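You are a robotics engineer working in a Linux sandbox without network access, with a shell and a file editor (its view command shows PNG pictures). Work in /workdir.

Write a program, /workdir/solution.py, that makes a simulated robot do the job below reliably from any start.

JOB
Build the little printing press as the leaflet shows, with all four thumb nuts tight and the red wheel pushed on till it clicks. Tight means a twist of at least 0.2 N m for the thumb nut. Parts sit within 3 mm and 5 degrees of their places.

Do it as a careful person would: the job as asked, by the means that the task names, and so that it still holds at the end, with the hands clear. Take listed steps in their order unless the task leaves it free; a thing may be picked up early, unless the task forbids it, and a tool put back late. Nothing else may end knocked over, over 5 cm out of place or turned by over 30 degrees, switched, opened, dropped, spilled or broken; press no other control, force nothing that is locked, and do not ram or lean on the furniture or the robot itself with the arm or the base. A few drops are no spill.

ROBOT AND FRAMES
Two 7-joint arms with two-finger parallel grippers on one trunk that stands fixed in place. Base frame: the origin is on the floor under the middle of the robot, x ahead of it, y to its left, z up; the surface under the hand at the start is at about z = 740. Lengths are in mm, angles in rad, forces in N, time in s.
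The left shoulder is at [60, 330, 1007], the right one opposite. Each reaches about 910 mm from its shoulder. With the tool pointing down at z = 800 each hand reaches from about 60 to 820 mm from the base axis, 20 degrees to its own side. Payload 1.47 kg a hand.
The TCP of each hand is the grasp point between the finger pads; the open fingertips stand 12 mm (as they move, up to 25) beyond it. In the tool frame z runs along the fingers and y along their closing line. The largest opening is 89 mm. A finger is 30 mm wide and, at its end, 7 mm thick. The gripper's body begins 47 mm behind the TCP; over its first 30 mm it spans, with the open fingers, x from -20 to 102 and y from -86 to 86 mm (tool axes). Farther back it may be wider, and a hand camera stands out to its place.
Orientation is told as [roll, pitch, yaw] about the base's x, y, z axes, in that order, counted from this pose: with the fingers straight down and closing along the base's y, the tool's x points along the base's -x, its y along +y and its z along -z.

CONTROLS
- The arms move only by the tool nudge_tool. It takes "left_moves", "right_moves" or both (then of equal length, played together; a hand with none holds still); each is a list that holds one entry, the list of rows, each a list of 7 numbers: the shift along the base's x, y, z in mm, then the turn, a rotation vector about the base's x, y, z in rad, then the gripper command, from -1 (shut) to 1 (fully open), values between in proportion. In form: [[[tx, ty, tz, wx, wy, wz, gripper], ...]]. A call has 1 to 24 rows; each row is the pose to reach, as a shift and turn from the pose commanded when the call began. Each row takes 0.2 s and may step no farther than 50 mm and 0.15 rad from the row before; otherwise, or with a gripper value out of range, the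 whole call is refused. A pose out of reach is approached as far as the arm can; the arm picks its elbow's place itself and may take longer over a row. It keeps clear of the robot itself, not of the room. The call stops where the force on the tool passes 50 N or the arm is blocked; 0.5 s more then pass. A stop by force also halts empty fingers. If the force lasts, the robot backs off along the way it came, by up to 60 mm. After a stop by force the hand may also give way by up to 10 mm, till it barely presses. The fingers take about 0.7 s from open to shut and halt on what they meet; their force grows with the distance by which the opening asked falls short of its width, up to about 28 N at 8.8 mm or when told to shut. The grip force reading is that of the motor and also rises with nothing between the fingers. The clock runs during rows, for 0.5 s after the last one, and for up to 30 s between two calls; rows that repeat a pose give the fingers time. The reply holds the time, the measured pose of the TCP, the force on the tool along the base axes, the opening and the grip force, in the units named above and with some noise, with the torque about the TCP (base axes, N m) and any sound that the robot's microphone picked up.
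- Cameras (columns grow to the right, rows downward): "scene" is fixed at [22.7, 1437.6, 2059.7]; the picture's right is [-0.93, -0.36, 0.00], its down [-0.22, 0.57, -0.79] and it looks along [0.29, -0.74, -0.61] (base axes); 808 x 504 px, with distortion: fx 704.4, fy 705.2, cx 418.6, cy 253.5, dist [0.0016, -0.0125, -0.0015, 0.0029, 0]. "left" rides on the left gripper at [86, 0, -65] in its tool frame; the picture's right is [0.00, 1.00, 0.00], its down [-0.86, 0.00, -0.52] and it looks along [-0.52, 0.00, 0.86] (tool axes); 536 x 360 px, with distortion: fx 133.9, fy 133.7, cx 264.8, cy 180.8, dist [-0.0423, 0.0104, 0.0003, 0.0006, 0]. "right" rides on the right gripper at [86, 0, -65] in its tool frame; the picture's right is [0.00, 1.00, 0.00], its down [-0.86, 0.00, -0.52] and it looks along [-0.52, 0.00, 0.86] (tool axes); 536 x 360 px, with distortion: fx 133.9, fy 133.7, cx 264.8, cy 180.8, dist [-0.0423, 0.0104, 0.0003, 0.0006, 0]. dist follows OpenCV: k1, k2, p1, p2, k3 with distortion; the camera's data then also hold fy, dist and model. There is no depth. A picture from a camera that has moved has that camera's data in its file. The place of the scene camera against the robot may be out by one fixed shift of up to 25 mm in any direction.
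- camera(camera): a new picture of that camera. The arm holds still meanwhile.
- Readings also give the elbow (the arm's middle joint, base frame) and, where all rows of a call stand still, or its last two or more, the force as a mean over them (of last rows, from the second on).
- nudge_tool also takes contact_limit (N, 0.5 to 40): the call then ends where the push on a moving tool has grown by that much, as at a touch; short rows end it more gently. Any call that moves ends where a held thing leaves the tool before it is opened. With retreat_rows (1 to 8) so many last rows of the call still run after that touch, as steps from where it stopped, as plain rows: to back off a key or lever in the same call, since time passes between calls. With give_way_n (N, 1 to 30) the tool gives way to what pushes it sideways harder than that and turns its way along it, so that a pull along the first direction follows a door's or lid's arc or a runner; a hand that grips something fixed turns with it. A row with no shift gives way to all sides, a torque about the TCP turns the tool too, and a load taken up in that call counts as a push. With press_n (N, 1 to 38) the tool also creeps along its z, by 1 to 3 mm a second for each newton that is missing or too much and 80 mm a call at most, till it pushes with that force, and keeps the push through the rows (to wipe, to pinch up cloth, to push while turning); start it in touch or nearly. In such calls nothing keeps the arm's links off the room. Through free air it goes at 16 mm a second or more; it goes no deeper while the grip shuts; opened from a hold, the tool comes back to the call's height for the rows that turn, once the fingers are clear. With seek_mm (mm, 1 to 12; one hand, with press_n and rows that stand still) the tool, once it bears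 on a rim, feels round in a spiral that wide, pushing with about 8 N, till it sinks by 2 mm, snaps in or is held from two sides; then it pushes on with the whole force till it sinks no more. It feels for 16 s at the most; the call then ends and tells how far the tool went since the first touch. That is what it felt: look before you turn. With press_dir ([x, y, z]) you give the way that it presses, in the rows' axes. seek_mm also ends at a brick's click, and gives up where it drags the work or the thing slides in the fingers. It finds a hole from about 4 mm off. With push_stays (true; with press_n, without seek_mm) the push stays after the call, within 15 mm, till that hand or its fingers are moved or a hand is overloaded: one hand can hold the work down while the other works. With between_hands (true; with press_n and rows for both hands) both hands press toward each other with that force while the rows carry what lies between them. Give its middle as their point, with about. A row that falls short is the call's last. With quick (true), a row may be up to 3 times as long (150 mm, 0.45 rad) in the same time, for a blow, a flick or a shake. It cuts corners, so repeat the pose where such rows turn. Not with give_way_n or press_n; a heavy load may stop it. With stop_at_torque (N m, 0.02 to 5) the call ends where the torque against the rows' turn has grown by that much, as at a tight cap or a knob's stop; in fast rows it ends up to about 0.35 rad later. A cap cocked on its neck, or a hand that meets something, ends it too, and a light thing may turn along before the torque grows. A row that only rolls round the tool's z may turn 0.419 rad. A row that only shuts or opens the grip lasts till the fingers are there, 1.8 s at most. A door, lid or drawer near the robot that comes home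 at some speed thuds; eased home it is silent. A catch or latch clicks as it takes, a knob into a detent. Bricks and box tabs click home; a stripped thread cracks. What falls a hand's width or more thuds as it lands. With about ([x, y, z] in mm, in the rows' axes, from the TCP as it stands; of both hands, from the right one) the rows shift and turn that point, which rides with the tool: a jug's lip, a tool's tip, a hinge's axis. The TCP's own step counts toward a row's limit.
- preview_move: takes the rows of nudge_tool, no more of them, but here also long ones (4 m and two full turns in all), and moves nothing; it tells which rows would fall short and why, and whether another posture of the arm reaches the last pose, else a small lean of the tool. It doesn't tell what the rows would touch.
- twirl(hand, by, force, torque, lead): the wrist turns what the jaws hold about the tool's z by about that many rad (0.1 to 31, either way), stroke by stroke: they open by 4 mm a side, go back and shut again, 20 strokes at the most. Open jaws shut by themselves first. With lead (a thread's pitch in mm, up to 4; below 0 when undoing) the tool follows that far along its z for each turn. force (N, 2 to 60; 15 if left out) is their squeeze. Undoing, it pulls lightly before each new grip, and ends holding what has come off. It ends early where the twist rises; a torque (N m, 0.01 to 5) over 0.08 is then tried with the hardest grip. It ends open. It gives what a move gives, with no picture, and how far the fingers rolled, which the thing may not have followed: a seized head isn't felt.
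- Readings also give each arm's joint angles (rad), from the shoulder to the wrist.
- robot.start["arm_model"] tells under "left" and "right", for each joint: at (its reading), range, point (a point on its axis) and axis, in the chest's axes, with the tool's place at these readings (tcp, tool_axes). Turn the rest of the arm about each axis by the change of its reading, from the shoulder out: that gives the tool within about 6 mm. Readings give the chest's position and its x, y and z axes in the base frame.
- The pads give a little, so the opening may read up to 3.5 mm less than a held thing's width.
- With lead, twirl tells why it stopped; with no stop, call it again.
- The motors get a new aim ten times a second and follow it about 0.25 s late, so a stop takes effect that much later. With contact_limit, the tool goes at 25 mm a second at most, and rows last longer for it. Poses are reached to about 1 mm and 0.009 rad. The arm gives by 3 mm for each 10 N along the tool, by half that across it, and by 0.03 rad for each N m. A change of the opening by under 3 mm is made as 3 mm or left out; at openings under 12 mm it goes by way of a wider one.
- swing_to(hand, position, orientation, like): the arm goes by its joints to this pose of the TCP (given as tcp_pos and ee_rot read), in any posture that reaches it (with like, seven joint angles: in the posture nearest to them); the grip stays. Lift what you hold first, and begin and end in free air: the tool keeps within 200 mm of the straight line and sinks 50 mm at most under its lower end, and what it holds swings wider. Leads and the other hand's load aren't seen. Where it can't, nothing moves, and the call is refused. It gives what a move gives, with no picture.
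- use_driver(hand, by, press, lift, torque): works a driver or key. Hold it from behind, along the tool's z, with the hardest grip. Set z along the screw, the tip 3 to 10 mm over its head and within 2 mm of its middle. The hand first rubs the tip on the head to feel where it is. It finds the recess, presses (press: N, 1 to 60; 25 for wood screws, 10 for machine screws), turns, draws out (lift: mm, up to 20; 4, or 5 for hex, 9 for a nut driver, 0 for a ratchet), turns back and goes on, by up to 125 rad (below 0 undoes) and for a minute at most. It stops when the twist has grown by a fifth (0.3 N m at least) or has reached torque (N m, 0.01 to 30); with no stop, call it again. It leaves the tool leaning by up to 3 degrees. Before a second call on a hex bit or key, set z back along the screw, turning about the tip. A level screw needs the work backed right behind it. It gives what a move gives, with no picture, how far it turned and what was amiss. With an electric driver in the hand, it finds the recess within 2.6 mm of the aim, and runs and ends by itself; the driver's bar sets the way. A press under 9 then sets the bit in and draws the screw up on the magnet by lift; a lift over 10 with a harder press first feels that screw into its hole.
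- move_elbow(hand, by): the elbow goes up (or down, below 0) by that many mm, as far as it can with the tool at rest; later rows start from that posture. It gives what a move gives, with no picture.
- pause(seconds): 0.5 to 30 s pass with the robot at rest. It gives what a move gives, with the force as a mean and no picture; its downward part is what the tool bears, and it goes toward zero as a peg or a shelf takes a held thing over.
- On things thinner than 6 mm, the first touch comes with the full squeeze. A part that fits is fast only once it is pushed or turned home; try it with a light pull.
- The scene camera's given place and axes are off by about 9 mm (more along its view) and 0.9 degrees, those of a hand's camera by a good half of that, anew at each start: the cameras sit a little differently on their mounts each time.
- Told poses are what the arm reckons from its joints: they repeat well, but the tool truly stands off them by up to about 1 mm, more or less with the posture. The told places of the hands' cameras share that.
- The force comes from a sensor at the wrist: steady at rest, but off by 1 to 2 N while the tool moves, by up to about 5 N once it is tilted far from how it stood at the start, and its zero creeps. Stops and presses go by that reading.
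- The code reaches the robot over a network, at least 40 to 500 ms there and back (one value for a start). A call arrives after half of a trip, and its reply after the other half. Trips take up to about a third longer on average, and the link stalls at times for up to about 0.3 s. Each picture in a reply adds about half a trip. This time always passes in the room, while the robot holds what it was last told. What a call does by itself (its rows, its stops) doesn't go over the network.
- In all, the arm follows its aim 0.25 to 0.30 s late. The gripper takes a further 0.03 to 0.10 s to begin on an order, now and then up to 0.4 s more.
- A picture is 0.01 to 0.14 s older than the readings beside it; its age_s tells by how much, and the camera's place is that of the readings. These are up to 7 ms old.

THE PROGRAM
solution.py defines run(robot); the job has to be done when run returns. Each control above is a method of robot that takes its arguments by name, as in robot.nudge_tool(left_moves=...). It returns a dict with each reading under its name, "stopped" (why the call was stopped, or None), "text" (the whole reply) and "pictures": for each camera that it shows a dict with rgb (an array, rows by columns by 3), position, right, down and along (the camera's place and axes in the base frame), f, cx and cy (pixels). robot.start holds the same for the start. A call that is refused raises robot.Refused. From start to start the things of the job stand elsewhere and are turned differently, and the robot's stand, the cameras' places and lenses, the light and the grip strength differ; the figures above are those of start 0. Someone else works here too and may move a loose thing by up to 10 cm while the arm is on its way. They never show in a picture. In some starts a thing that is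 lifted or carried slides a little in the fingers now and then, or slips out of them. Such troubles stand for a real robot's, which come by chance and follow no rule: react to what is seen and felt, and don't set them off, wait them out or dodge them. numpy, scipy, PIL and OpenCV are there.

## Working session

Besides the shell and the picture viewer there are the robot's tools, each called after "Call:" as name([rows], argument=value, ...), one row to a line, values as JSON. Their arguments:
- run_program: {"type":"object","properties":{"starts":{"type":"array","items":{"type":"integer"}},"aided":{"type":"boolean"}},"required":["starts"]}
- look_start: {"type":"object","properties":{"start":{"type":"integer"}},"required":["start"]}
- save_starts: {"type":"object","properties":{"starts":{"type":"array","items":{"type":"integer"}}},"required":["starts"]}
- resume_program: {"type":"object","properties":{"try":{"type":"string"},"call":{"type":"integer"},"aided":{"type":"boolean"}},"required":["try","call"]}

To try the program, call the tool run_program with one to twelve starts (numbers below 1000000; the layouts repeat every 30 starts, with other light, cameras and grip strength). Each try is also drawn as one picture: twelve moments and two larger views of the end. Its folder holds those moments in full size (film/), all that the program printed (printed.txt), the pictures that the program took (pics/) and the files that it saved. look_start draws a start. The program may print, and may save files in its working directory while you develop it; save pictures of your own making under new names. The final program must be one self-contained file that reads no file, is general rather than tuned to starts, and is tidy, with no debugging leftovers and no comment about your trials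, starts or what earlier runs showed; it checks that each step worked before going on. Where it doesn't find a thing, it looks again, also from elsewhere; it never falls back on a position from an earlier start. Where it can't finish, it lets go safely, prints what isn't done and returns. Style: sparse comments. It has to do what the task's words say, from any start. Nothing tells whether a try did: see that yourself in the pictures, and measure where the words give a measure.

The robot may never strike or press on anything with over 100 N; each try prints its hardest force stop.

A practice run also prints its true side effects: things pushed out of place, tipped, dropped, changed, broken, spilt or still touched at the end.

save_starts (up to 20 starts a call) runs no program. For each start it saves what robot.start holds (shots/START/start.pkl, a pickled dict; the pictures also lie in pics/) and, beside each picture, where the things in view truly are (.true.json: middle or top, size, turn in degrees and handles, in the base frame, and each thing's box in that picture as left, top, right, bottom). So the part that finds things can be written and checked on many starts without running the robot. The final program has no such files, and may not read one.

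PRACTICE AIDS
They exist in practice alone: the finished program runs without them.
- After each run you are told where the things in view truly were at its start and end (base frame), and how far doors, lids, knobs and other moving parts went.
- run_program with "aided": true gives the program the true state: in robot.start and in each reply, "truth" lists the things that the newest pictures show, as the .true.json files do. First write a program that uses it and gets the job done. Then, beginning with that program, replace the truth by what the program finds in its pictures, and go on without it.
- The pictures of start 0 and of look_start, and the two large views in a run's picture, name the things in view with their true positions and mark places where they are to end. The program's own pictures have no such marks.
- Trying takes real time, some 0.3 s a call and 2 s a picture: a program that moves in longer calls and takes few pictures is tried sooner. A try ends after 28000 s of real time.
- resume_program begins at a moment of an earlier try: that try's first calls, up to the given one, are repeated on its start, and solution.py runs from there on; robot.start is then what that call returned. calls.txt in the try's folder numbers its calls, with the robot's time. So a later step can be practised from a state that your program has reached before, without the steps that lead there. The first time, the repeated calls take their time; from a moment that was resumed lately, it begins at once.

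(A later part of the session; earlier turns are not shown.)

```bash
cd /workdir/dev; wc -l src/*.py; ls; cat build.py; cat sim.py
```

```text
   80 src/a_math.py
   86 src/b_solid.py
  186 src/c_parts.py
  224 src/d_arm.py
   28 src/e0_colours.py
  203 src/e_eye.py
  167 src/f_find.py
  120 src/g_plan.py
  161 src/h_rig.py
  547 src/i_job.py
 1802 total
b1.py
b2.py
base.py
build.py
bundle.py
cal.pkl
cal2_0.pkl
cal2_1.pkl
col.pkl
dv.py
e1.py
ed.py
feat.pkl
feat2.pkl
find0.pkl
find1.pkl
fitdev.py
frame0.pkl
frames_coarse.pkl
geo.py
lab0.pkl
lab1.pkl
labs
m_frame.py
m_frames.py
m_grip.py
m_parts.py
m_wheel.py
mont.py
o0.txt
o1.txt
shots.py
sim.py
src
src_old1
src_old2
src_old3
state_239.pkl
sub.py
summ.py
t1.py
t2.py
t3.py
t4.py
t5.py
t_a.py
t_cal.py
t_cal2.py
t_chain.py
t_clear.py
t_col.py
t_dbg.py
t_drop.py
t_feas.py
t_feas2.py
t_feat.py
t_feat2.py
t_find.py
t_find2.py
t_fr.py
t_hid.py
t_ik.py
t_lab.py
t_lab2.py
t_lay.py
t_leaf.py
t_model.py
t_plan.py
t_plot.py
t_rest.py
t_sup.py
t_v.py
t_why.py
t_z.py
train.py
train2.py
truthworld.py
u1.py
u2.py
u3.py
v1.py
v2.py
v3.py
x1.py
x2.py
x3.py
x4.py
x5.py
x6.py
x_drop.py
x_prec.py
x_survey.py
x_survey2.py
xlib.py
xlog.py
import sys,glob
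parts=[f for f in sorted(glob.glob('/workdir/dev/src/*.py'))]
extra=sys.argv[1:]
txt=''.join(open(f).read() for f in parts)+''.join('\n\n'+open('/workdir/dev/'+f).read() for f in extra)
open('/workdir/solution.py','w').write(txt)
compile(txt,'solution.py','exec'); print(len(txt.splitlines()),'lines')
"""Kinematic stand-in for the robot: checks planning and routing only."""
from truthworld import *
class Bot:
    class Refused(Exception): pass
    def __init__(s,reading): s.start=reading; s.n=0
    def state(s,arm,T,q,gap=None):
        h=arm.hand; r={'stopped':None,'text':'',f'{h}_tcp_pos':T[:3,3],f'{h}_ee_rot':Rotation.from_matrix(T[:3,:3]@DOWN).as_euler('xyz'),f'{h}_joint angles':q}
        if gap is not None: r[f'{h}_finger_gap']=gap
        return r
    def nudge_tool(s,left_moves=None,right_moves=None,**mode):
        s.n+=1; B=s.B; arm=B.arms[left_moves is None]; rows=np.array((left_moves or right_moves)[0]); T0=arm.T; q=arm.q; last=T0; text=''
        assert 1<=len(rows)<=24
        for r in rows:
            T=pose(T0[:3,3]+r[:3],rot(r[3:6])@T0[:3,:3]); d=apart(T,last)
            if d[0]>50 or d[1]>0.15: B.say('ROW TOO LONG',d)
            q2,f=arm.solve(q,T)
            if f is None or np.any(q2<arm.limits[:,0]) or np.any(q2>arm.limits[:,1]): B.say('UNREACHABLE',stance(T),B.step); text='out of reach'; break
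            q=q2; last=T
            if not mode and d[0]>0.1 and B.F is not None:
                ob=[o for o in B.obstacles(arm.load,B.near)]
                c=clearance([(gripper(round(arm.gap))[0],T)],ob,2)
                if c<0.3: B.say('HAND HITS',round(c,1),stance(T),B.step)
        gap=(rows[-1,6]+1)/2*OPEN
        if arm.load: gap=arm.gap
        elif gap<0.5 and B.pinch: gap=B.pinch
        return {**s.state(arm,last,q,gap),'text':text}
    def swing_to(s,hand,position,like,orientation):
        s.n+=1; arm=s.B.arms[HANDS.index(hand)]; s.B.swings+=1
        return s.state(arm,pose(position,Rotation.from_euler('xyz',orientation).as_matrix()@DOWN),np.array(like))
class Sim(Builder):
    near=pinch=None; step=''; swings=0; slip=0
    def say(s,*a):
        m=' '.join(map(str,a))
        if sum(x[:12]==m[:12] for x in s.said)<3: s.said.append(m)
    def look(s,arm): return None
    def survey(s):
        for arm in s.arms: arm.swing(s.parking(arm))
        for arm in s.arms:
            if len(s.round_trip(arm))<4: s.say('few views',arm.hand)
    def search(s,kinds): s.follow_up(); return True
    def forget(s,t): pass
    def sight_loose(s,*a): pass
    def sight_load(s,arm,view): arm.load.T=arm.T@arm.load.hold; return 1
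    def sight_frame(s,view): return s.F
    def confirm(s,t): pass
    def gauge(s,*a): return np.zeros(3),1,3
    def feel_in(s,arm,tool,start,end): arm.creep(shifted(tool,arm.load.kind.way*max(end,0))); return tool
    def take(s,plan,lift=28):
        s.step='take '+plan.thing.kind.name; s.pinch=plan.width; s.near=plan.thing; s.takes+=1
        try: super().take(plan,lift)
        finally: s.pinch=None
        t=plan.thing
        if lift and s.rng.random()<s.slip:
            kind=t.kind; k=s.rng.integers(len(kind.lies)); m=t.middle*(1,1,0); plan.arm.load=None
            for _ in range(300):
                T=flat(*(m+np.r_[s.rng.normal(size=2)*(60 if kind.rest else 35),0]),s.rng.uniform(0,6.28))@kind.lying(kind.lies[k])
                if clearance([(t.solid,shifted(T,4*EZ))],s.obstacles(t),3)>2 and T[0,3]>280: break
            t.T=T; s.drops.append(f'{kind.name[:3]}{k}@{(t.middle-s.F[:3,3])[:2].round()}'); raise Trouble('slip')
    def set_in(s,plan,seat): s.step='set_in '+plan.thing.kind.name; super().set_in(plan,seat)
    def set_down(s,arm,T,drop=0):
        s.step='set_down '+arm.load.kind.name; t=arm.load; super().set_down(arm,T,drop)
        if t.T[2,3]-t.kind.lying(t.T[:3,:3])[2,3]<t.kind.shelf-4.1 or not t.kind.rest: t.T=shifted(t.kind.lying(t.T[:3,:3]),t.middle*(1,1,0))
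    def push_home(s,t):
        s.step='push '+t.kind.name; s.near=t
        try: super().push_home(t)
        except Trouble as e:
            if 'does not go home' not in str(e): raise
            s.busy.shunned.pop()
    def tighten(s,nut):
        s.step='tighten'; s.near=nut; arm,stroke=s.plan_stroke(nut); s.travel(arm,shifted(stroke[0],28*EZ),33); arm.creep(shifted(stroke[0],6*EZ)); arm.send(stroke[1:],stop_at_torque=1); arm.line(shifted(arm.T,30*EZ)); s.strokes.append(len(stroke))
    def persist(s,step,*a):
        def f(*a):
            try: return step(*a)
            except Trouble as e:
                if str(e)!='slip': s.say('!!',e,'|',s.step); s.troubles+=1
                if s.halt and str(e)!='slip': raise Halt
                raise
        return super().persist(f,*a)
class Halt(Exception): pass
def make(s,slip=0,seed=0):
    rig,arms,F,things=world(s); bot=Bot(rig.reading); B=Sim(bot); bot.B=B; B.F=F; B.things=things; B.said=[]; B.troubles=B.takes=0; B.strokes=[]; B.drops=[]; B.slip=slip; B.rng=np.random.default_rng([s,seed]); B.halt=False
    for t in things:
        if t.kind.rest: B.rests.append((t.kind.rest,flat(*t.T[:2,3],TABLE,heading(t.T)))); B.slots.append((t.kind,t.T))
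    for k in KINDS:
        while B.missing(k):
            t=Thing(k,k.lying(np.eye(3))); t.T=shifted(t.T,B.free_spots(t,vec(450,0))[0]); B.things.append(t)
    return B
if __name__=='__main__':
    for s in eval(sys.argv[1]):
        B=make(s%30,float(sys.argv[2]) if sys.argv[2:] else 0,s); t0=time.time(); end='ok'
        try: B.build(); B.step='park'; B.persist(B.park)
        except Stuck as e: end=f'STUCK {e} {B.open[:1] and B.open[0][0].name}'
        print(s,end,f'cpu {time.time()-t0:.0f} takes {B.takes} swings {B.swings} troubles {B.troubles} stroke {min(B.strokes,default=0)}',*(B.drops if end!='ok' else []),flush=True)
        for m in B.said[:6]: print('     ',m[:130])
```

```bash
cd /workdir/dev; cat src/a_math.py src/b_solid.py src/c_parts.py
```

```text
"""Builds the proof press: bearings, rollers, bed, bridges, thumb nuts and hand wheel."""
import functools
import itertools

import cv2
import numpy as np
from scipy.spatial.transform import Rotation

EX, EY, EZ = np.eye(3)
DOWN = np.diag([-1.0, 1.0, -1.0])
TABLE = 740.0
HANDS = ("left", "right")
OPEN = 88.8
REACH = 643.0
HOVER = 55.0
PITCH = 1.0
STEP = 2 * np.pi / 45
PINE = (0.2, -0.36)


def vec(*a):
    return np.array(a, float)


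def unit(v):
    return v / np.maximum(np.linalg.norm(v, axis=-1, keepdims=True), 1e-12)


def rot(v):
    return cv2.Rodrigues(np.asarray(v, float))[0]


def rotvec(R):
    return Rotation.from_matrix(R).as_rotvec()


def wrap(a, period=2 * np.pi):
    return (a + period / 2) % period - period / 2


def pose(p=(0, 0, 0), R=np.eye(3)):
    T = np.eye(4)
    T[:3, :3], T[:3, 3] = R, p
    return T


def flat(x, y, z, yaw=0.0):
    return pose((x, y, z), rot(EZ * yaw))


def inv(T):
    return pose(-T[:3, :3].T @ T[:3, 3], T[:3, :3].T)


def apply(T, P):
    return np.asarray(P, float) @ T[:3, :3].T + T[:3, 3]


def twist(d):
    return pose(d[:3], rot(d[3:]))


def shifted(T, d):
    return pose(T[:3, 3] + d, T[:3, :3])


def nudged(T, d, about):
    """T shifted by d[:3] and turned by d[3:] about one of its points, in the base's axes."""
    R = rot(d[3:]) @ T[:3, :3]
    return pose(apply(T, about) + d[:3] - R @ about, R)


def heading(T):
    return float(np.arctan2(T[1, 0], T[0, 0]))


def apart(A, B):
    return float(np.linalg.norm(A[:3, 3] - B[:3, 3])), float(np.linalg.norm(rotvec(A[:3, :3] @ B[:3, :3].T)))


# ---------------------------------------------------------------- shapes

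def prism(outline, axis, lo, hi, stuff):
    """A convex outline in the two other axes, drawn out along `axis`."""
    outline = np.array(outline, float)
    return np.array([np.insert(outline, axis, v, axis=1) for v in (lo, hi)]), stuff


def box(x, y, z, stuff):
    return prism([(x[0], y[0]), (x[1], y[0]), (x[1], y[1]), (x[0], y[1])], 2, *z, stuff)


def rod(radius, axis, lo, hi, stuff, at=(0, 0), sides=24):
    a = np.arange(sides) * 2 * np.pi / sides
    return prism(np.c_[np.cos(a), np.sin(a)] * radius + at, axis, lo, hi, stuff)


class Solid:
    """A union of convex pieces, with sample points along their edges."""

    def __init__(self, pieces, step=2.0):
        self.pieces = pieces
        self.stuff = np.array([stuff for _, stuff in pieces] + [""])
        self.corners = np.concatenate([rings.reshape(-1, 3) for rings, _ in pieces])
        self.low, self.high = self.corners.min(0), self.corners.max(0)
        self.middle = (self.low + self.high) / 2
        self.radius = np.linalg.norm(self.corners - self.middle, axis=1).max()
        normals, levels, edges, self.first, corner, face = [], [], [], [], 0, 0
        for (a, b), _ in pieces:
            n, i = len(a), np.arange(len(a))
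            j = np.roll(i, -1)
            N = unit(np.vstack([np.cross(a[j] - a, b - a), np.cross(a[1] - a[0], a[2] - a[0]),
                                np.cross(b[1] - b[0], b[2] - b[0])]))
            on = np.vstack([a, a[0], b[0]])
            N *= np.sign(np.sum(N * (on - (a.mean(0) + b.mean(0)) / 2), 1))[:, None]
            normals.append(N)
            levels.append(np.sum(N * on, 1))
            edges.append(np.vstack([np.c_[i, j, i, 0 * i + n], np.c_[i + n, j + n, i, 0 * i + n + 1],
                                    np.c_[j, j + n, i, j]]) + (corner, corner, face, face))
            self.first.append(face)
            corner, face = corner + 2 * n, face + n + 2
        self.normals, self.levels, edges = np.vstack(normals), np.concatenate(levels), np.vstack(edges)
        count = np.linalg.norm(self.corners[edges[:, 0]] - self.corners[edges[:, 1]], axis=1) // step + 1
        share = np.concatenate([(np.arange(c) + 0.5) / c for c in count])[:, None]
        edges = np.repeat(edges, count.astype(int), 0)
        a, b = self.corners[edges[:, 0]], self.corners[edges[:, 1]]
        points = a + (b - a) * share
        bare = self.distances(points) > -0.05
        self.points, self.tangents, self.flanks = points[bare], unit(b - a)[bare], self.normals[edges[bare, 2:]]
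        self.probes = np.vstack([self.corners, self.points[::2]])

    def cast(self, origin, rays):
        """Range, piece and face normal at the first hit of each ray."""
        slope = (rays @ self.normals.T).astype(np.float32)
        slope[np.abs(slope) < 1e-7] = 1e-7
        t = (self.levels - self.normals @ origin).astype(np.float32) / slope
        entering = np.where(slope < 0, t, -np.inf)
        near = np.maximum.reduceat(entering, self.first, axis=1)
        far = np.minimum.reduceat(np.where(slope > 0, t, np.inf), self.first, axis=1)
        near[(near >= far) | (near <= 0)] = np.inf
        piece, reach = near.argmin(1), near.min(1)
        face = (entering == reach[:, None]).argmax(1)
        return reach, np.where(np.isfinite(reach), piece, -1), self.normals[face]

    def distances(self, P):
        """A lower bound of each point's distance, negative inside."""
        return np.maximum.reduceat(P @ self.normals.T - self.levels, self.first, axis=1).min(1)

    def distance(self, P, cap):
        return self.distances(P[np.all((P > self.low - cap) & (P < self.high + cap), 1)]).min(initial=cap)


def clearance(movers, obstacles, cap):
    """The least distance, up to `cap`, between two lists of (solid, pose)."""
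    least = cap
    for A, TA in movers:
        lowest = apply(TA, A.corners)[:, 2].min()
        least = min(least, lowest - TABLE)
        for B, TB in obstacles:
            if np.linalg.norm(apply(TA, A.middle) - apply(TB, B.middle)) < A.radius + B.radius + cap \
                    and lowest < apply(TB, B.corners)[:, 2].max() + cap:
                M = inv(TB) @ TA
                least = min(least, B.distance(apply(M, A.probes), cap), A.distance(apply(inv(M), B.probes), cap))
    return least




# ---------------------------------------------------------------- the gripper and the kit

def fingertip(gap):
    return np.sqrt(55 ** 2 - (gap / 2 - 9) ** 2) - 29.9


@functools.lru_cache(None)
def gripper(gap):
    g, t = gap / 2, fingertip(gap)
    pieces = [prism([(-20, -47), (30, -47), (38, -90), (38, -170), (-38, -170), (-38, -104)], 1, -50, 50, "hand"),
              box((-55, -30), (-18, 18), (-113, -79), "hand"),
              rod(48, 2, -280, -165, "hand", sides=8)]
    swing = np.arcsin((g - 9) / 55)
    joint, elbow = (vec(35 + r * np.sin(swing + a), r * np.cos(swing + a) - 89) for r, a in ((55, 0), (50, 0.42)))
    links = [(g + 5, t - 44), joint + (1, 7), elbow + (3, 7), elbow + (7.5, 1), elbow + (7, -5), (45, -100), (14, -76)]
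    links = cv2.convexHull(np.float32(links))[:, 0]
    finger = np.array([(g, t), (g + 7, t), (g + 17, t - 30), (g + 18, t - 44), (g, t - 44)])
    for s in (-1, 1):
        pieces += [prism(finger * (s, 1), 0, -15.3, 15.3, "hand"), prism(links * (s, 1), 0, -15, 15, "hand"),
                   box((-7, 7), (s * g, s * (g + 13.5)), (t - 30, t - 6.6), "hand")]
    camera = [box((76, 110), (-16, 16), (-98, -55), "hand"),
              prism([(30, -110), (80, -78), (92, -95), (30, -130)], 1, -14, 14, "hand")]
    return Solid(pieces + camera, 4.0), Solid(pieces[:1] + pieces[3:], 50.0)


def frame_pieces():
    half = [[(10.4, 50), (54, 50), (54, 128), (13.4, 128), (10.4, 123)],
            [(53, 50), (75.6, 50), (75.6, 84), (72.6, 88), (53, 88)],
            [(74, 50), (86, 50), (86, 69), (74, 69)],
            [(84.4, 50), (104, 50), (104, 88), (87.4, 88), (84.4, 84)]]
    pieces = [box((-72, 72), (-125, 125), (0, 39), "wood")]
    for x in (-60, 60):
        pieces.append(box((x - 6, x + 6), (-104, 104), (38, 51), "green"))
        for s in (-1, 1):
            pieces += [prism(np.array(o) * (s, 1), 0, x - 6, x + 6, "green") for o in half]
            pieces.append(rod(3, 2, 127, 151, "steel", (x, s * 42), 12))
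    return pieces


def bearing_pieces(floor, leg, stuff):
    """An H in plan; `leg` is the outline of one side of its U, without the flanges' outer edge."""
    half, top = leg[0][0], leg[-1][1]
    pieces = [box((-9.4, 9.4), (-half, half), floor, stuff)]
    for s in (-1, 1):
        pieces.append(prism(np.array(leg + [(10, top), (10, 0)]) * (s, 1), 0, -6.4, 6.4, stuff))
        for x in ((-9.4, -6.4), (6.4, 9.4)):
            pieces.append(prism(np.array(leg + [(15, top), (15, 0)]) * (s, 1), 0, *x, stuff))
    return pieces


def roller_pieces(radius, length, stuff, thick, end=-70.5):
    return [rod(thick, 0, end, 70.5, "steel", sides=12), rod(radius, 0, -length, length, stuff, sides=32)]


def wheel_pieces():
    a = np.arange(31) * np.pi / 15
    u = np.c_[np.cos(a), np.sin(a)]
    pieces = [rod(11.5, 0, -9, 11.5, "red"), rod(9.3, 0, -11, -8, "cap", sides=16)]
    return pieces + [prism([p * 43, p * 52, q * 52, q * 43], 0, -5.6, 5.6, "red") for p, q in zip(u, u[1:])]


FRAME = Solid(frame_pieces())
BACKDROP = Solid([prism([(203, 0), (400, 0), (400, 340), (295, 340)], 1, -295, 205, "paper"),
                  box((270, 450), (-720, -460), (0, 120), "tins"), box((200, 350), (440, 620), (0, 20), "paper")], 12.0)
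RACK = Solid([box((-41, 41), (-45, 45), (0, 11), "wood")], 5.0)
BED_REST = Solid([box((-66, 66), (-50, 50), (0, 16), "wood")], 5.0)
WHEEL_REST = Solid([box((-23, 23), (-46, 46), (0, 30), "wood")], 5.0)


ALL_ROUND = range(-180, 180, 5)
ROUGH = 2.0


class Kind:
    """How a sort of part looks, lies, may be pinched and goes into the frame.

    It comes to its seat against `way`, from `rise` off; it may be let go up to `drop` before it gets there,
    and is then still `short` of home. `play` is how far off it may be set in, along one or two axes."""

    def __init__(self, name, pieces, stuff, seats, rise, play, pinches, spin=None, flips=True, way=EZ, drop=2, short=0,
                 rest=None, shelf=0, tips=(), knob=None):
        self.name, self.solid, self.stuff, self.seats, self.rise = name, Solid(pieces), stuff, seats, rise
        self.spin, self.flips, self.way, self.drop, self.short, self.knob = spin, flips, way, drop, short, knob
        self.rest, self.shelf, self.lies = rest, shelf, np.array([rot(np.radians(tip)) for tip in [(0, 0, 0), *tips]])
        self.width = min((self.solid.high - self.solid.low)[:2])
        spins = [np.eye(3)] if spin is None else [rot(spin * a) for a in np.radians(range(0, 360, 6))]
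        self.turns = np.array([pose(R=rot(EZ * a) @ R) for a in (0, np.pi)[:1 + flips] for R in spins])
        if len(play) == 1:
            self.offsets = [play[0] * k * s for k in range(1, 5) for s in (1, -1)]
        else:
            self.offsets = [k * (play[0] * np.cos(a) + play[1] * np.sin(a))
                            for k in (1, 2) for a in np.arange(6 * k) * np.pi / 3 / k]
        self.holds, self.widths, self.penalties = map(np.array, zip(*itertools.chain(*pinches)))

    @functools.lru_cache(None)
    def fits(self, g):
        """Whether the part clears the hand in this grasp, but for the pads."""
        G, hand = self.holds[g], gripper(round(self.widths[g] + 4))[0]
        return min(hand.distance(apply(inv(G), self.solid.probes), 1), self.solid.distance(apply(G, hand.probes), 1)) > 0.1

    def lying(self, R, shelf=0):
        return pose(vec(0, 0, TABLE + shelf - (self.solid.corners @ R[2]).min()) - R @ self.solid.middle * (1, 1, 0), R)

    def like(self, T, other):
        """Of the poses that look the same as T, the nearest to the other."""
        return max(T @ self.turns, key=lambda M: np.sum(M[:3, :3] * other[:3, :3]))

    def toppled(self, T):
        """T turned the shortest way into one in which the part can lie."""
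        ups = (self.lies @ self.turns[:, None, :3, :3])[..., 2, :].reshape(-1, 3)
        up = T[:3, :3] @ ups[(ups @ T[2, :3]).argmax()]
        return nudged(T, np.r_[0, 0, 0, unit(np.cross(up, EZ)) * np.arccos(min(up[2], 1))], self.solid.middle)


def pinch(centre, close, width, sinks, angles=range(-60, 61, 5), aside=0, corners=(), penalty=0):
    """Grasps that close on a part along `close`, lean about that line and sink past `centre`.

    Leaning fingers may also stand aside by one of `corners`, so that their low corner is at the part."""
    for angle, (rank, sink), corner in itertools.product(np.radians(angles), enumerate(sinks), (0, *corners)):
        z = rot(close * angle) @ (EX if close[2] else -EZ)
        x = np.cross(close, z)
        if not corner or 0.1 < abs(x[2]) < 0.85:
            tcp = centre + (aside - corner * np.sign(x[2] * z[2])) * x + (sink - fingertip(width)) * z
            for sign in (1, -1):
                yield pose(tcp, np.c_[sign * x, sign * close, z]), width, penalty + 0.05 * rank + 0.03 * corner


def level(degrees):
    return rot(EZ * np.radians(degrees)) @ EX


def bearing_pinches(z):
    return [pinch((0, 0, z), EX, 18.7, (4, 2, 0, -2, -4), ALL_ROUND),
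            pinch((0, 0, z), EY, 30, (6, 4, 1), ALL_ROUND, corners=[9], penalty=0.5)] \
        + [pinch((0, 0, z), level(a), 34.5, (4, 1), corners=[5], penalty=ROUGH) for a in (44, 58, 72, 108, 122, 136)]


def roller(name, radius, pieces, stuff, seats, rise, flips=True, more=()):
    pinches = [pinch((0, 0, 0), EY, 2 * radius, (0.3 * radius + 0.8, 0.25 * radius), corners=[8]), *more]
    return Kind(name, pieces, stuff, seats, rise, [EX], pinches, EX, flips, rest=RACK, shelf=8)


TIPPED = [(0, 90, 0), (90, 0, 0), (180, 0, 0)]
BRONZE = Kind("bronze bearing", bearing_pieces((0, 7.7), [(5.1, 0), (5.1, 16.3), (8.2, 20)], "bronze"), "bronze",
              [(60, 0, 51), (-60, 0, 51)], 83, [0.6 * EX], bearing_pinches(10), drop=66, tips=TIPPED)
DRIVE = roller("drive roller", 18, roller_pieces(18, 49.5, "steel", 5, -99) + [rod(9, 0, -79, -73, "steel", sides=12)],
               "steel", [(0, 0, 64)], 86, flips=False)
GUIDE = roller("guide roller", 9, roller_pieces(9, 52.3, "orange", 4), "orange", [(0, 80, 73), (0, -80, 73)], 28,
               more=[pinch((44, 0, 0), EY, 18, (7, 4), range(30, 61, 5), corners=[10], penalty=2 * ROUGH)])
BED = Kind("bed", [box((-53, 53), (-110, 110), (0, 6), "brown")]
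           + [box((-40, 40), (y - 5.7, y + 5.7), (6, 22), "steel") for y in (-104, 104)], "brown",
           [(0, 0, 82)], 78, [EX], [pinch((0, 104, 14), EY, 12, (5.5, 3.5, 1.5, -1))], rest=BED_REST, shelf=16)
TOP = roller("top roller", 20, roller_pieces(20, 49.5, "rubber", 4.6), "rubber", [(0, 0, 108)], 45)
WHITE = Kind("white bearing", bearing_pieces((13.2, 26), [(5.6, 0), (5.6, 26)], "white"), "white",
             [(60, 0, 100), (-60, 0, 100)], 34, [0.6 * EX], bearing_pinches(18), drop=22, tips=TIPPED, knob=(0, 0, 26))
BRIDGE = Kind("bridge", [box((-10, 10), (-54, 54), (0, 8), "black"), rod(6.6, 2, 7, 25.7, "steel", sides=16)]
              + [rod(4.1, 2, 7, 8.02, "hole", (0, y), 12) for y in (-42, 42)], "black",
              [(60, 0, 128), (-60, 0, 128)], 29, [1.3 * EX, 1.3 * EY],
              [pinch((0, 0, 4), EX, 20, (2, 0.5, -1), ALL_ROUND, corners=[10]), pinch((0, 0, 17), EY, 13.4, (6, 3), penalty=0.7),
               pinch((0, 0, 20), EY, 13.4, (3, 1.5, 0), corners=[-3, -5], penalty=ROUGH),
               pinch((0, 26, 4), EZ, 8, (8, 5), ALL_ROUND, penalty=2 * ROUGH)]
              + [pinch((0, 0, 17), level(a), 13.4, (5, 2), corners=[8], penalty=ROUGH) for a in range(0, 180, 15)],
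              drop=8, tips=[(0, 90, 0), (0, 101, 0), (159, 0, 0)])
NUT = Kind("thumb nut", [rod(12.3, 2, 5, 15, "yellow"), rod(7.5, 2, 0, 6, "yellow"), rod(3.1, 2, -0.02, 15.02, "hole", sides=12)],
           "yellow", [(x, y, 136) for x in (60, -60) for y in (42, -42)], 15, [1.1 * EX, 1.1 * EY],
           [pinch((0, 0, 10), EY, 24.8, (7, 5, 3, 1), ALL_ROUND, corners=[8, 13])], EZ, False, short=6, tips=[(0, 44, 0), (0, 90, 0), (180, 0, 0)])
WHEEL = Kind("wheel", wheel_pieces(), "red", [(-90, 0, 64)], 24, [1.2 * EY, 1.2 * EZ],
             [pinch((-4, 0, -0.7), EY, 22.6, (0,), range(-80, -24, 5), 15),
              pinch((-4, 0, -0.7), EY, 22.6, (0,), range(-20, -9, 5), 15, penalty=0.6),
              pinch((4, 0, -0.7), EY, 22.6, (0,), range(25, 81, 5), -15, penalty=ROUGH),
              pinch((0, 0, 47.5), EX, 11.2, (7, 4), range(-20, 21, 5), penalty=0.5)], EX, False, -EX, drop=8, short=3,
             rest=WHEEL_REST, shelf=6, tips=[(0, a, 0) for a in (90, -90, 66, -66)], knob=(-11, 0, 0))
KINDS = (BRONZE, DRIVE, GUIDE, BED, TOP, WHITE, BRIDGE, NUT, WHEEL)
BOLD_FIRST = (WHEEL, BED, TOP, GUIDE, DRIVE, BRIDGE, WHITE, NUT, BRONZE)


class Thing:
    def __init__(self, kind, T):
        self.kind, self.solid, self.T = kind, kind.solid, T
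        self.seat = self.hold = self.width = self.origin = None

    @property
    def middle(self):
        return apply(self.T, self.solid.middle)
```

```bash
cd /workdir/dev; cat src/d_arm.py src/g_plan.py
```

```text
# ---------------------------------------------------------------- arms

class Trouble(Exception):
    """A step did not go as planned."""


class Stuck(Exception):
    """The job can't go on."""


def stance(T):
    """A tool pose as position, lean (a level rotation vector) and yaw."""
    axis = np.cross(-EZ, T[:3, 2])
    lean = unit(axis) * np.arctan2(np.linalg.norm(axis), -T[2, 2])
    return np.r_[T[:3, 3], lean[:2], heading(rot(-lean) @ T[:3, :3] @ DOWN)]


def tool_pose(s):
    return pose(s[:3], rot((s[3], s[4], 0)) @ rot(EZ * s[5]) @ DOWN)


def alike(tools, T, angle):
    """How nearly these tool poses are turned like T, from 0 to 1."""
    return np.exp(-(np.abs(tools[:, :3, :3] - T[:3, :3]).max((1, 2)) / angle) ** 2)


def spread(way, pace):
    """Poses along straight legs between stances, each leg eased in and out."""
    poses = []
    for a, b in zip(way, way[1:]):
        d = b - a
        size = max(np.linalg.norm(d[:3]) / 48, (np.linalg.norm(d[3:5]) + abs(d[5])) / 0.145) / pace
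        if size > 1e-3:
            steps = np.ones(int(size) + 2 if size > 0.3 else 1)
            steps[[0, -1]] = 0.5
            poses += [tool_pose(a + d * s) for s in np.cumsum(steps) / steps.sum()]
    return poses


class Arm:
    def __init__(self, rig, hand):
        self.rig, self.hand = rig, hand
        model, chest = rig.reading["arm_model"][hand], vec(*rig.reading["chest position"])
        self.zero, self.limits = np.array(model["at"]), np.array(model["range"])
        self.pivots, self.axes = np.array(model["point"]) + chest, unit(np.array(model["axis"]))
        self.tool = pose(np.array(model["tcp"]) + chest, np.array(model["tool_axes"]).T)
        self.shoulder = self.pivots[0]
        self.side = np.sign(self.shoulder[1])
        self.asked, self.load, self.mount, self.shunned = OPEN, None, np.eye(4), []

    def get(self, name):
        return np.array(self.rig.reading[f"{self.hand}_{name}"], float)

    @property
    def T(self):
        return pose(self.get("tcp_pos"), Rotation.from_euler("xyz", self.get("ee_rot")).as_matrix() @ DOWN)

    @property
    def q(self):
        return self.get("joint angles")

    @property
    def gap(self):
        return float(np.clip(self.get("finger_gap"), 0, OPEN))

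    @property
    def force(self):
        return self.get("force")

    def chain(self, q):
        R, t, axes, pivots = np.eye(3), np.zeros(3), [], []
        for axis, pivot, angle in zip(self.axes, self.pivots, q - self.zero):
            axes.append(R @ axis)
            pivots.append(R @ pivot + t)
            turn = rot(axis * angle)
            t, R = t + R @ (pivot - turn @ pivot), R @ turn
        return pose(t, R) @ self.tool, np.array(axes), np.array(pivots)

    def stretch(self, T):
        """How far the wrist would be from the shoulder."""
        back = T[..., :3, 3] - 246.8 * T[..., :3, 2] - self.shoulder
        along = np.sum(back * T[..., :3, 2], -1)
        return np.hypot(along, np.sqrt(np.maximum(np.sum(back ** 2, -1) - along ** 2, 0)) - 76)

    def aversion(self, tools):
        """A cost for tool poses like those at which something has failed."""
        return sum((0.6 * alike(tools, T, 0.4) * (np.linalg.norm(tools[:, :2, 3] - T[:2, 3], axis=1) < 60)
                    for T in self.shunned), np.zeros(len(tools)))

    def solve(self, q, T, free=1.0):
        """The least joint motion that brings the tool to T, as the robot would make it."""
        scale = vec(1e-3, 1e-3, 1e-3, 0.3, 0.3, 0.3)
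        for _ in range(10):
            now, axes, pivots = self.chain(q)
            error = np.r_[T[:3, 3] - now[:3, 3], cv2.Rodrigues(T[:3, :3] @ now[:3, :3].T)[0][:, 0]] * scale
            if np.abs(error).max() < 5e-4:
                return q, np.linspace(pivots[4], pivots[3], 10)
            J = np.vstack([np.cross(axes, now[:3, 3] - pivots).T, axes.T]) * scale[:, None] * free
            q = q + J.T @ np.linalg.solve(J @ J.T + 1e-5 * np.eye(6), error)
        return q, None

    def follow(self, q, poses, obstacles=()):
        """The joint angles after these poses, or None if the arm can't follow them."""
        low, high = np.minimum(self.limits[:, 0] + 0.07, self.q - 0.1), np.maximum(self.limits[:, 1] - 0.07, self.q + 0.1)
        for T in poses:
            q, forearm = self.solve(q, T)
            if forearm is None or np.any(q < low) or np.any(q > high) \
                    or not 250 < np.linalg.norm(forearm[0] - self.shoulder) < REACH + 3:
                return None
            lowest = forearm[:, 2].min() - TABLE
            if lowest < 80 or lowest < 300 and any(B.distance(apply(inv(TB), forearm), 80) < 70 for B, TB in obstacles):
                return None
        return q

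    def upright(self, T, obstacles=()):
        """Joint angles for this pose with the elbow on top, or None."""
        s = stance(T)
        q = vec(np.arctan2(s[1] - self.shoulder[1], s[0] - self.shoulder[0]), 0.2, 0, 1.6, 0, 1.0, 0)
        seed, axes, _ = self.chain(q)
        q[6] = np.sign(axes[6, 2]) * wrap(s[5] - stance(seed)[5])
        a = stance(self.chain(q)[0])
        s[5] = a[5] + wrap(s[5] - a[5])
        for share in (0.35, 0.7, 1.0):
            q, _ = self.solve(q, tool_pose(a + (s - a) * share), vec(1, 1, 0, 1, 1, 1, 1))
        q[6] = wrap(q[6])
        return self.follow(q, [T], obstacles)

    def raised(self, s, height):
        s = np.r_[s[:2], max(height, s[2]), s[3:]]
        for _ in range(40):
            if self.stretch(tool_pose(s)) <= REACH:
                break
            s[:2] -= 5 * unit(s[:2] - self.shoulder[:2])
        return s

    def climb(self, s, height):
        """Stances from s up to this height, as straight up as the arm's reach allows."""
        way = [self.raised(s, h) for h in np.linspace(s[2], height, 9)]
        straight = sum(np.all(w[:2] == s[:2]) for w in way)
        return [s] + [way[k] for k in sorted({max(straight - 1, 0), min(straight + 2, 8), 8})]

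    def route(self, here, q, goal, body, obstacles):
        """Poses that take `body` (solids riding on the tool) clear of everything to `goal`, and the joints there."""
        def room(T):
            return clearance([(S, T @ M) for S, M in body], obstacles, 14)

        a, b = stance(here), stance(goal)
        turn = wrap(b[5] - a[5])
        ends = [(here[:3, 3], room(here) - 1.5), (goal[:3, 3], max(room(goal), 1) - 1.5)]
        yaws = (a[5] + turn, a[5] + turn - np.copysign(2 * np.pi, turn))
        for (margin, slope, pace), b[5] in itertools.product([(12, 0.2, 1.0), (5, 0.05, 0.5)], yaws):
            for rise in (None, 0, 30, 60, 100, 150, 210):
                height = max(a[2], b[2]) + (rise or 0)
                way = [a, b] if rise is None else self.climb(a, height) + self.climb(b, height)[::-1]
                if all(room(T) >= min([margin] + [r + slope * max(0, np.linalg.norm(T[:2, 3] - p[:2]) - 8) for p, r in ends])
                       for T in spread(way, 0.35 * pace)):
                    poses = spread(way, pace * (0.7 if len(body) > 1 else 1.0))
                    after = self.follow(q, poses, obstacles)
                    if after is not None:
                        return poses, after
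                    if rise:
                        break
        return None

    def send(self, poses, gaps=None, **mode):
        """Runs rows through these poses; False if they were cut short. A hand that is held up goes back."""
        origin, done, idle = self.T, 0, self.force
        gaps = np.broadcast_to(self.asked if gaps is None else gaps, len(poses))
        if apart(origin, poses[0])[1] > 0.145:
            poses, gaps = [origin @ pose(R=rot(rotvec((inv(origin) @ poses[0])[:3, :3]) / 2)), *poses], [gaps[0], *gaps]
        while done < len(poses):
            count = sum(1 for _ in itertools.takewhile(lambda T: apart(T, origin)[1] < 2.6, poses[done:done + 24]))
            way = [origin, *poses[done:done + count]]
            reply = self.nudge(way, gaps[done:], **mode)
            origin, done = way[-1], done + count
            if reply["stopped"] or "out of reach" in reply["text"]:
                return False
            if apart(self.T, origin)[0] > 5 and np.linalg.norm(self.force - idle) > 15:
                self.nudge(way[::-1], [self.asked] * count)
                self.shunned.append(origin)
                raise Trouble("the hand was held up")
        return True

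    def nudge(self, way, gaps, **mode):
        rows = [np.r_[(T - way[0])[:3, 3], rotvec(T[:3, :3] @ way[0][:3, :3].T), np.clip(2 * gap / OPEN - 1, -1, 1)].tolist()
                for T, gap in zip(way[1:], gaps)]
        reply = self.rig.call("nudge_tool", **{f"{self.hand}_moves": [rows]}, **mode)
        self.asked = float(gaps[len(rows) - 1])
        self.check_load()
        return reply

    def check_load(self):
        if self.load and abs(self.gap - self.load.width) > 3:
            raise Trouble(f"the {self.load.kind.name} slipped")

    def line(self, *goals, pace=0.6, hold=1, gap=None, **mode):
        way = np.array([stance(T) for T in (self.T, *goals)])
        way[:, 5] = np.unwrap(way[:, 5])
        return self.send(spread(way, pace) + [goals[-1]] * hold, gap, **mode)

    def creep(self, *goals, limit=4):
        """Goes slowly through these poses till something is touched; tells how far it stays off the last."""
        self.line(*goals, pace=0.06, contact_limit=limit)
        return apart(self.T, goals[-1])[0]

    def back(self, by):
        """Draws the tool back along the fingers, as far as the arm reaches."""
        self.line(tool_pose(self.raised(stance(self.T @ flat(0, 0, -by)), 0)), hold=0)

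    def jaws(self, gap):
        self.load = None
        self.send([self.T], gap)

    def swing(self, T):
        """Goes to T by the joints, ending with the elbow on top; False if the robot finds no way."""
        try:
            self.rig.call("swing_to", hand=self.hand, position=T[:3, 3].tolist(), like=self.upright(T).tolist(),
                          orientation=Rotation.from_matrix(T[:3, :3] @ DOWN).as_euler("xyz").tolist())
        except Trouble:
            return False
        self.check_load()
        return True


# ---------------------------------------------------------------- choosing grasps

def over(kind, tool, height):
    """The tool on its way down to a part, which stays midway between the fingers; the wheel's rim needs a slanting way."""
    return shifted(tool, height * (-tool[:3, 2] if kind is WHEEL else unit(EZ - tool[2, 1] * tool[:3, 1])))


def blocked(tools, gap, obstacles):
    """Which of these tool poses put a corner of the hand into the table or an obstacle."""
    corners = gripper(round(gap))[0].corners
    corners = np.c_[corners, np.ones(len(corners))][corners[:, 2] > -115].T
    hit = (tools[:, 2] @ corners).min(1) < TABLE + 1.4
    for B, TB in obstacles:
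        if not hit.all() and np.linalg.norm(tools[0, :3, 3] - apply(TB, B.middle)) < B.radius + 230:
            free = np.nonzero(~hit)[0]
            Q = ((inv(TB) @ tools[free])[:, :3] @ corners).transpose(0, 2, 1)
            near = np.all((Q > B.low) & (Q < B.high), -1)
            hit[free[np.nonzero(near)[0][B.distances(Q[near]) < 1.4]]] = True
    return hit


class Stop:
    """All ways for one arm to stand at a part, to take it or to leave it; checked as they are asked for."""

    def __init__(self, arm, thing, T, obstacles, rise=None, way=EZ, drop=0, rough=True):
        self.arm, self.thing, self.obstacles, self.rise, self.way, self.drop = arm, thing, obstacles, rise, way, drop
        self.kind = kind = thing.kind
        self.parts = T @ kind.turns
        lean = np.arccos(np.clip(-kind.holds[:, :3, 2] @ self.parts[:, 2, :3].T, -1, 1))
        g, v = np.nonzero((lean < 1.15) & ((kind.penalties[:, None] < ROUGH) | rough))
        tools, lean = self.parts[v] @ kind.holds[g], lean[g, v]
        stretch = np.maximum(arm.stretch(tools), arm.stretch(tools + pose(way * (rise or HOVER)) - np.eye(4)))
        inward = np.sum(tools[:, :2, 0] * unit(arm.shoulder[:2] - tools[:, :2, 3]), -1)
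        cost = lean ** 2 + 0.3 * lean + 0.01 * np.maximum(stretch - REACH + 20, 0) + 2 * np.maximum(inward - 0.9, 0)
        cost += arm.aversion(tools)
        good = stretch <= REACH
        for width in set(kind.widths):
            i = good & (kind.widths[g] == width)
            good[i] = ~blocked(tools[i] + pose(way * drop) - np.eye(4), width + 9, obstacles)
        self.grasps, self.turns, self.tools, self.cost = g[good], v[good], tools[good], cost[good]
        self.checked, self.detail = np.zeros(len(self.cost), bool), np.zeros(len(self.cost))

    def least(self):
        """For each grasp, the cost of its cheapest way."""
        least = np.full(len(self.kind.holds), np.inf)
        np.minimum.at(least, self.grasps, self.cost)
        return least

    def cheapest(self, grasp):
        return np.where(self.grasps == grasp, self.cost, np.inf).argmin()

    def check(self, i):
        """Checks one way; like ways that aren't checked yet then count as less hopeful."""
        grasp, tool = self.grasps[i], self.tools[i]
        if not self.kind.fits(grasp):
            self.cost[self.grasps == grasp] = np.inf
            return 0
        extra, detail = (self.leaving if self.rise else self.taking)(tool, self.kind.widths[grasp])
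        same = ~self.checked & (np.abs(self.tools - tool).max((1, 2)) < 1e-3)
        self.cost[same] += extra
        self.checked[same], self.detail[same] = True, detail
        self.cost[~self.checked] += 0.002 + 0.3 * min(extra, 0.3) * alike(self.tools[~self.checked], tool, 0.2)
        return 1

    def room(self, gap, *tools):
        least = 5.0
        for T in tools:
            if least > 1.4:
                least = min(least, clearance([(gripper(round(gap))[0], T)], self.obstacles, 5))
        return least

    def taking(self, tool, width):
        room = self.room(width, tool, shifted(tool, 15 * EZ))
        for spare in (24, 16, 10) if room > 1.4 and self.arm.stretch(over(self.kind, tool, HOVER)) < REACH else ():
            wide = self.room(width + spare, *(over(self.kind, tool, d) for d in (0, 20, 38, HOVER)))
            if wide > (3.5 if spare > 10 else 2):
                if self.arm.upright(tool, self.obstacles) is not None:
                    return 0.01 * (24 - spare) + 0.04 * (10 - room - wide), width + spare
                break
        return np.inf, 0

    def leaving(self, seated, width):
        drops = [d for d in (0, 2, 4, 6, 8, 10, 12, 14, 16, 19, 22, 28, 36, 46, 56, 66) if d <= self.drop]
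        if self.room(width + 9, shifted(seated, self.way * self.drop)) > 1.4:
            for drop in drops:
                tool = shifted(seated, self.way * drop)
                room = self.room(width + 9, tool, tool @ flat(0, 0, -18))
                if room > (2.4 if drop < self.drop else 1.4):
                    room = min(room, self.room(width, *(shifted(seated, self.way * h) for h in np.linspace(drop, self.rise, 3))))
                    if room > 1.4 and self.arm.upright(tool, self.obstacles) is not None:
                        return 0.02 * drop + 0.04 * (5 - room), drop
        return np.inf, 0


class Plan:
    def __init__(self, source, target, i, j):
        self.source, self.arm, self.thing, self.grasp = source, source.arm, source.thing, source.grasps[i]
        self.hold, self.width = source.kind.holds[self.grasp], source.kind.widths[self.grasp]
        self.turn, self.gap = source.kind.turns[source.turns[i]], source.detail[i]
        self.goal, self.drop, self.rise, self.way = target.parts[target.turns[j]], target.detail[j], target.rise, target.way


def best_plan(pairs, patience=600):
    """A cheap grasp that works at both stops of one of these pairs, or None."""
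    least = {stop: stop.least() for pair in pairs for stop in pair}
    while patience > 0 and pairs:
        totals = np.array([least[a] + least[b] + a.kind.penalties for a, b in pairs])
        if not np.isfinite(totals.min()):
            break
        k, grasp = np.unravel_index(totals.argmin(), totals.shape)
        a, b = pairs[k]
        i, j = a.cheapest(grasp), b.cheapest(grasp)
        if a.checked[i] and b.checked[j]:
            return Plan(a, b, i, j)
        stop, i = (b, j) if a.checked[i] else (a, i)
        patience -= stop.check(i)
        least[stop] = stop.least()
    return None
```

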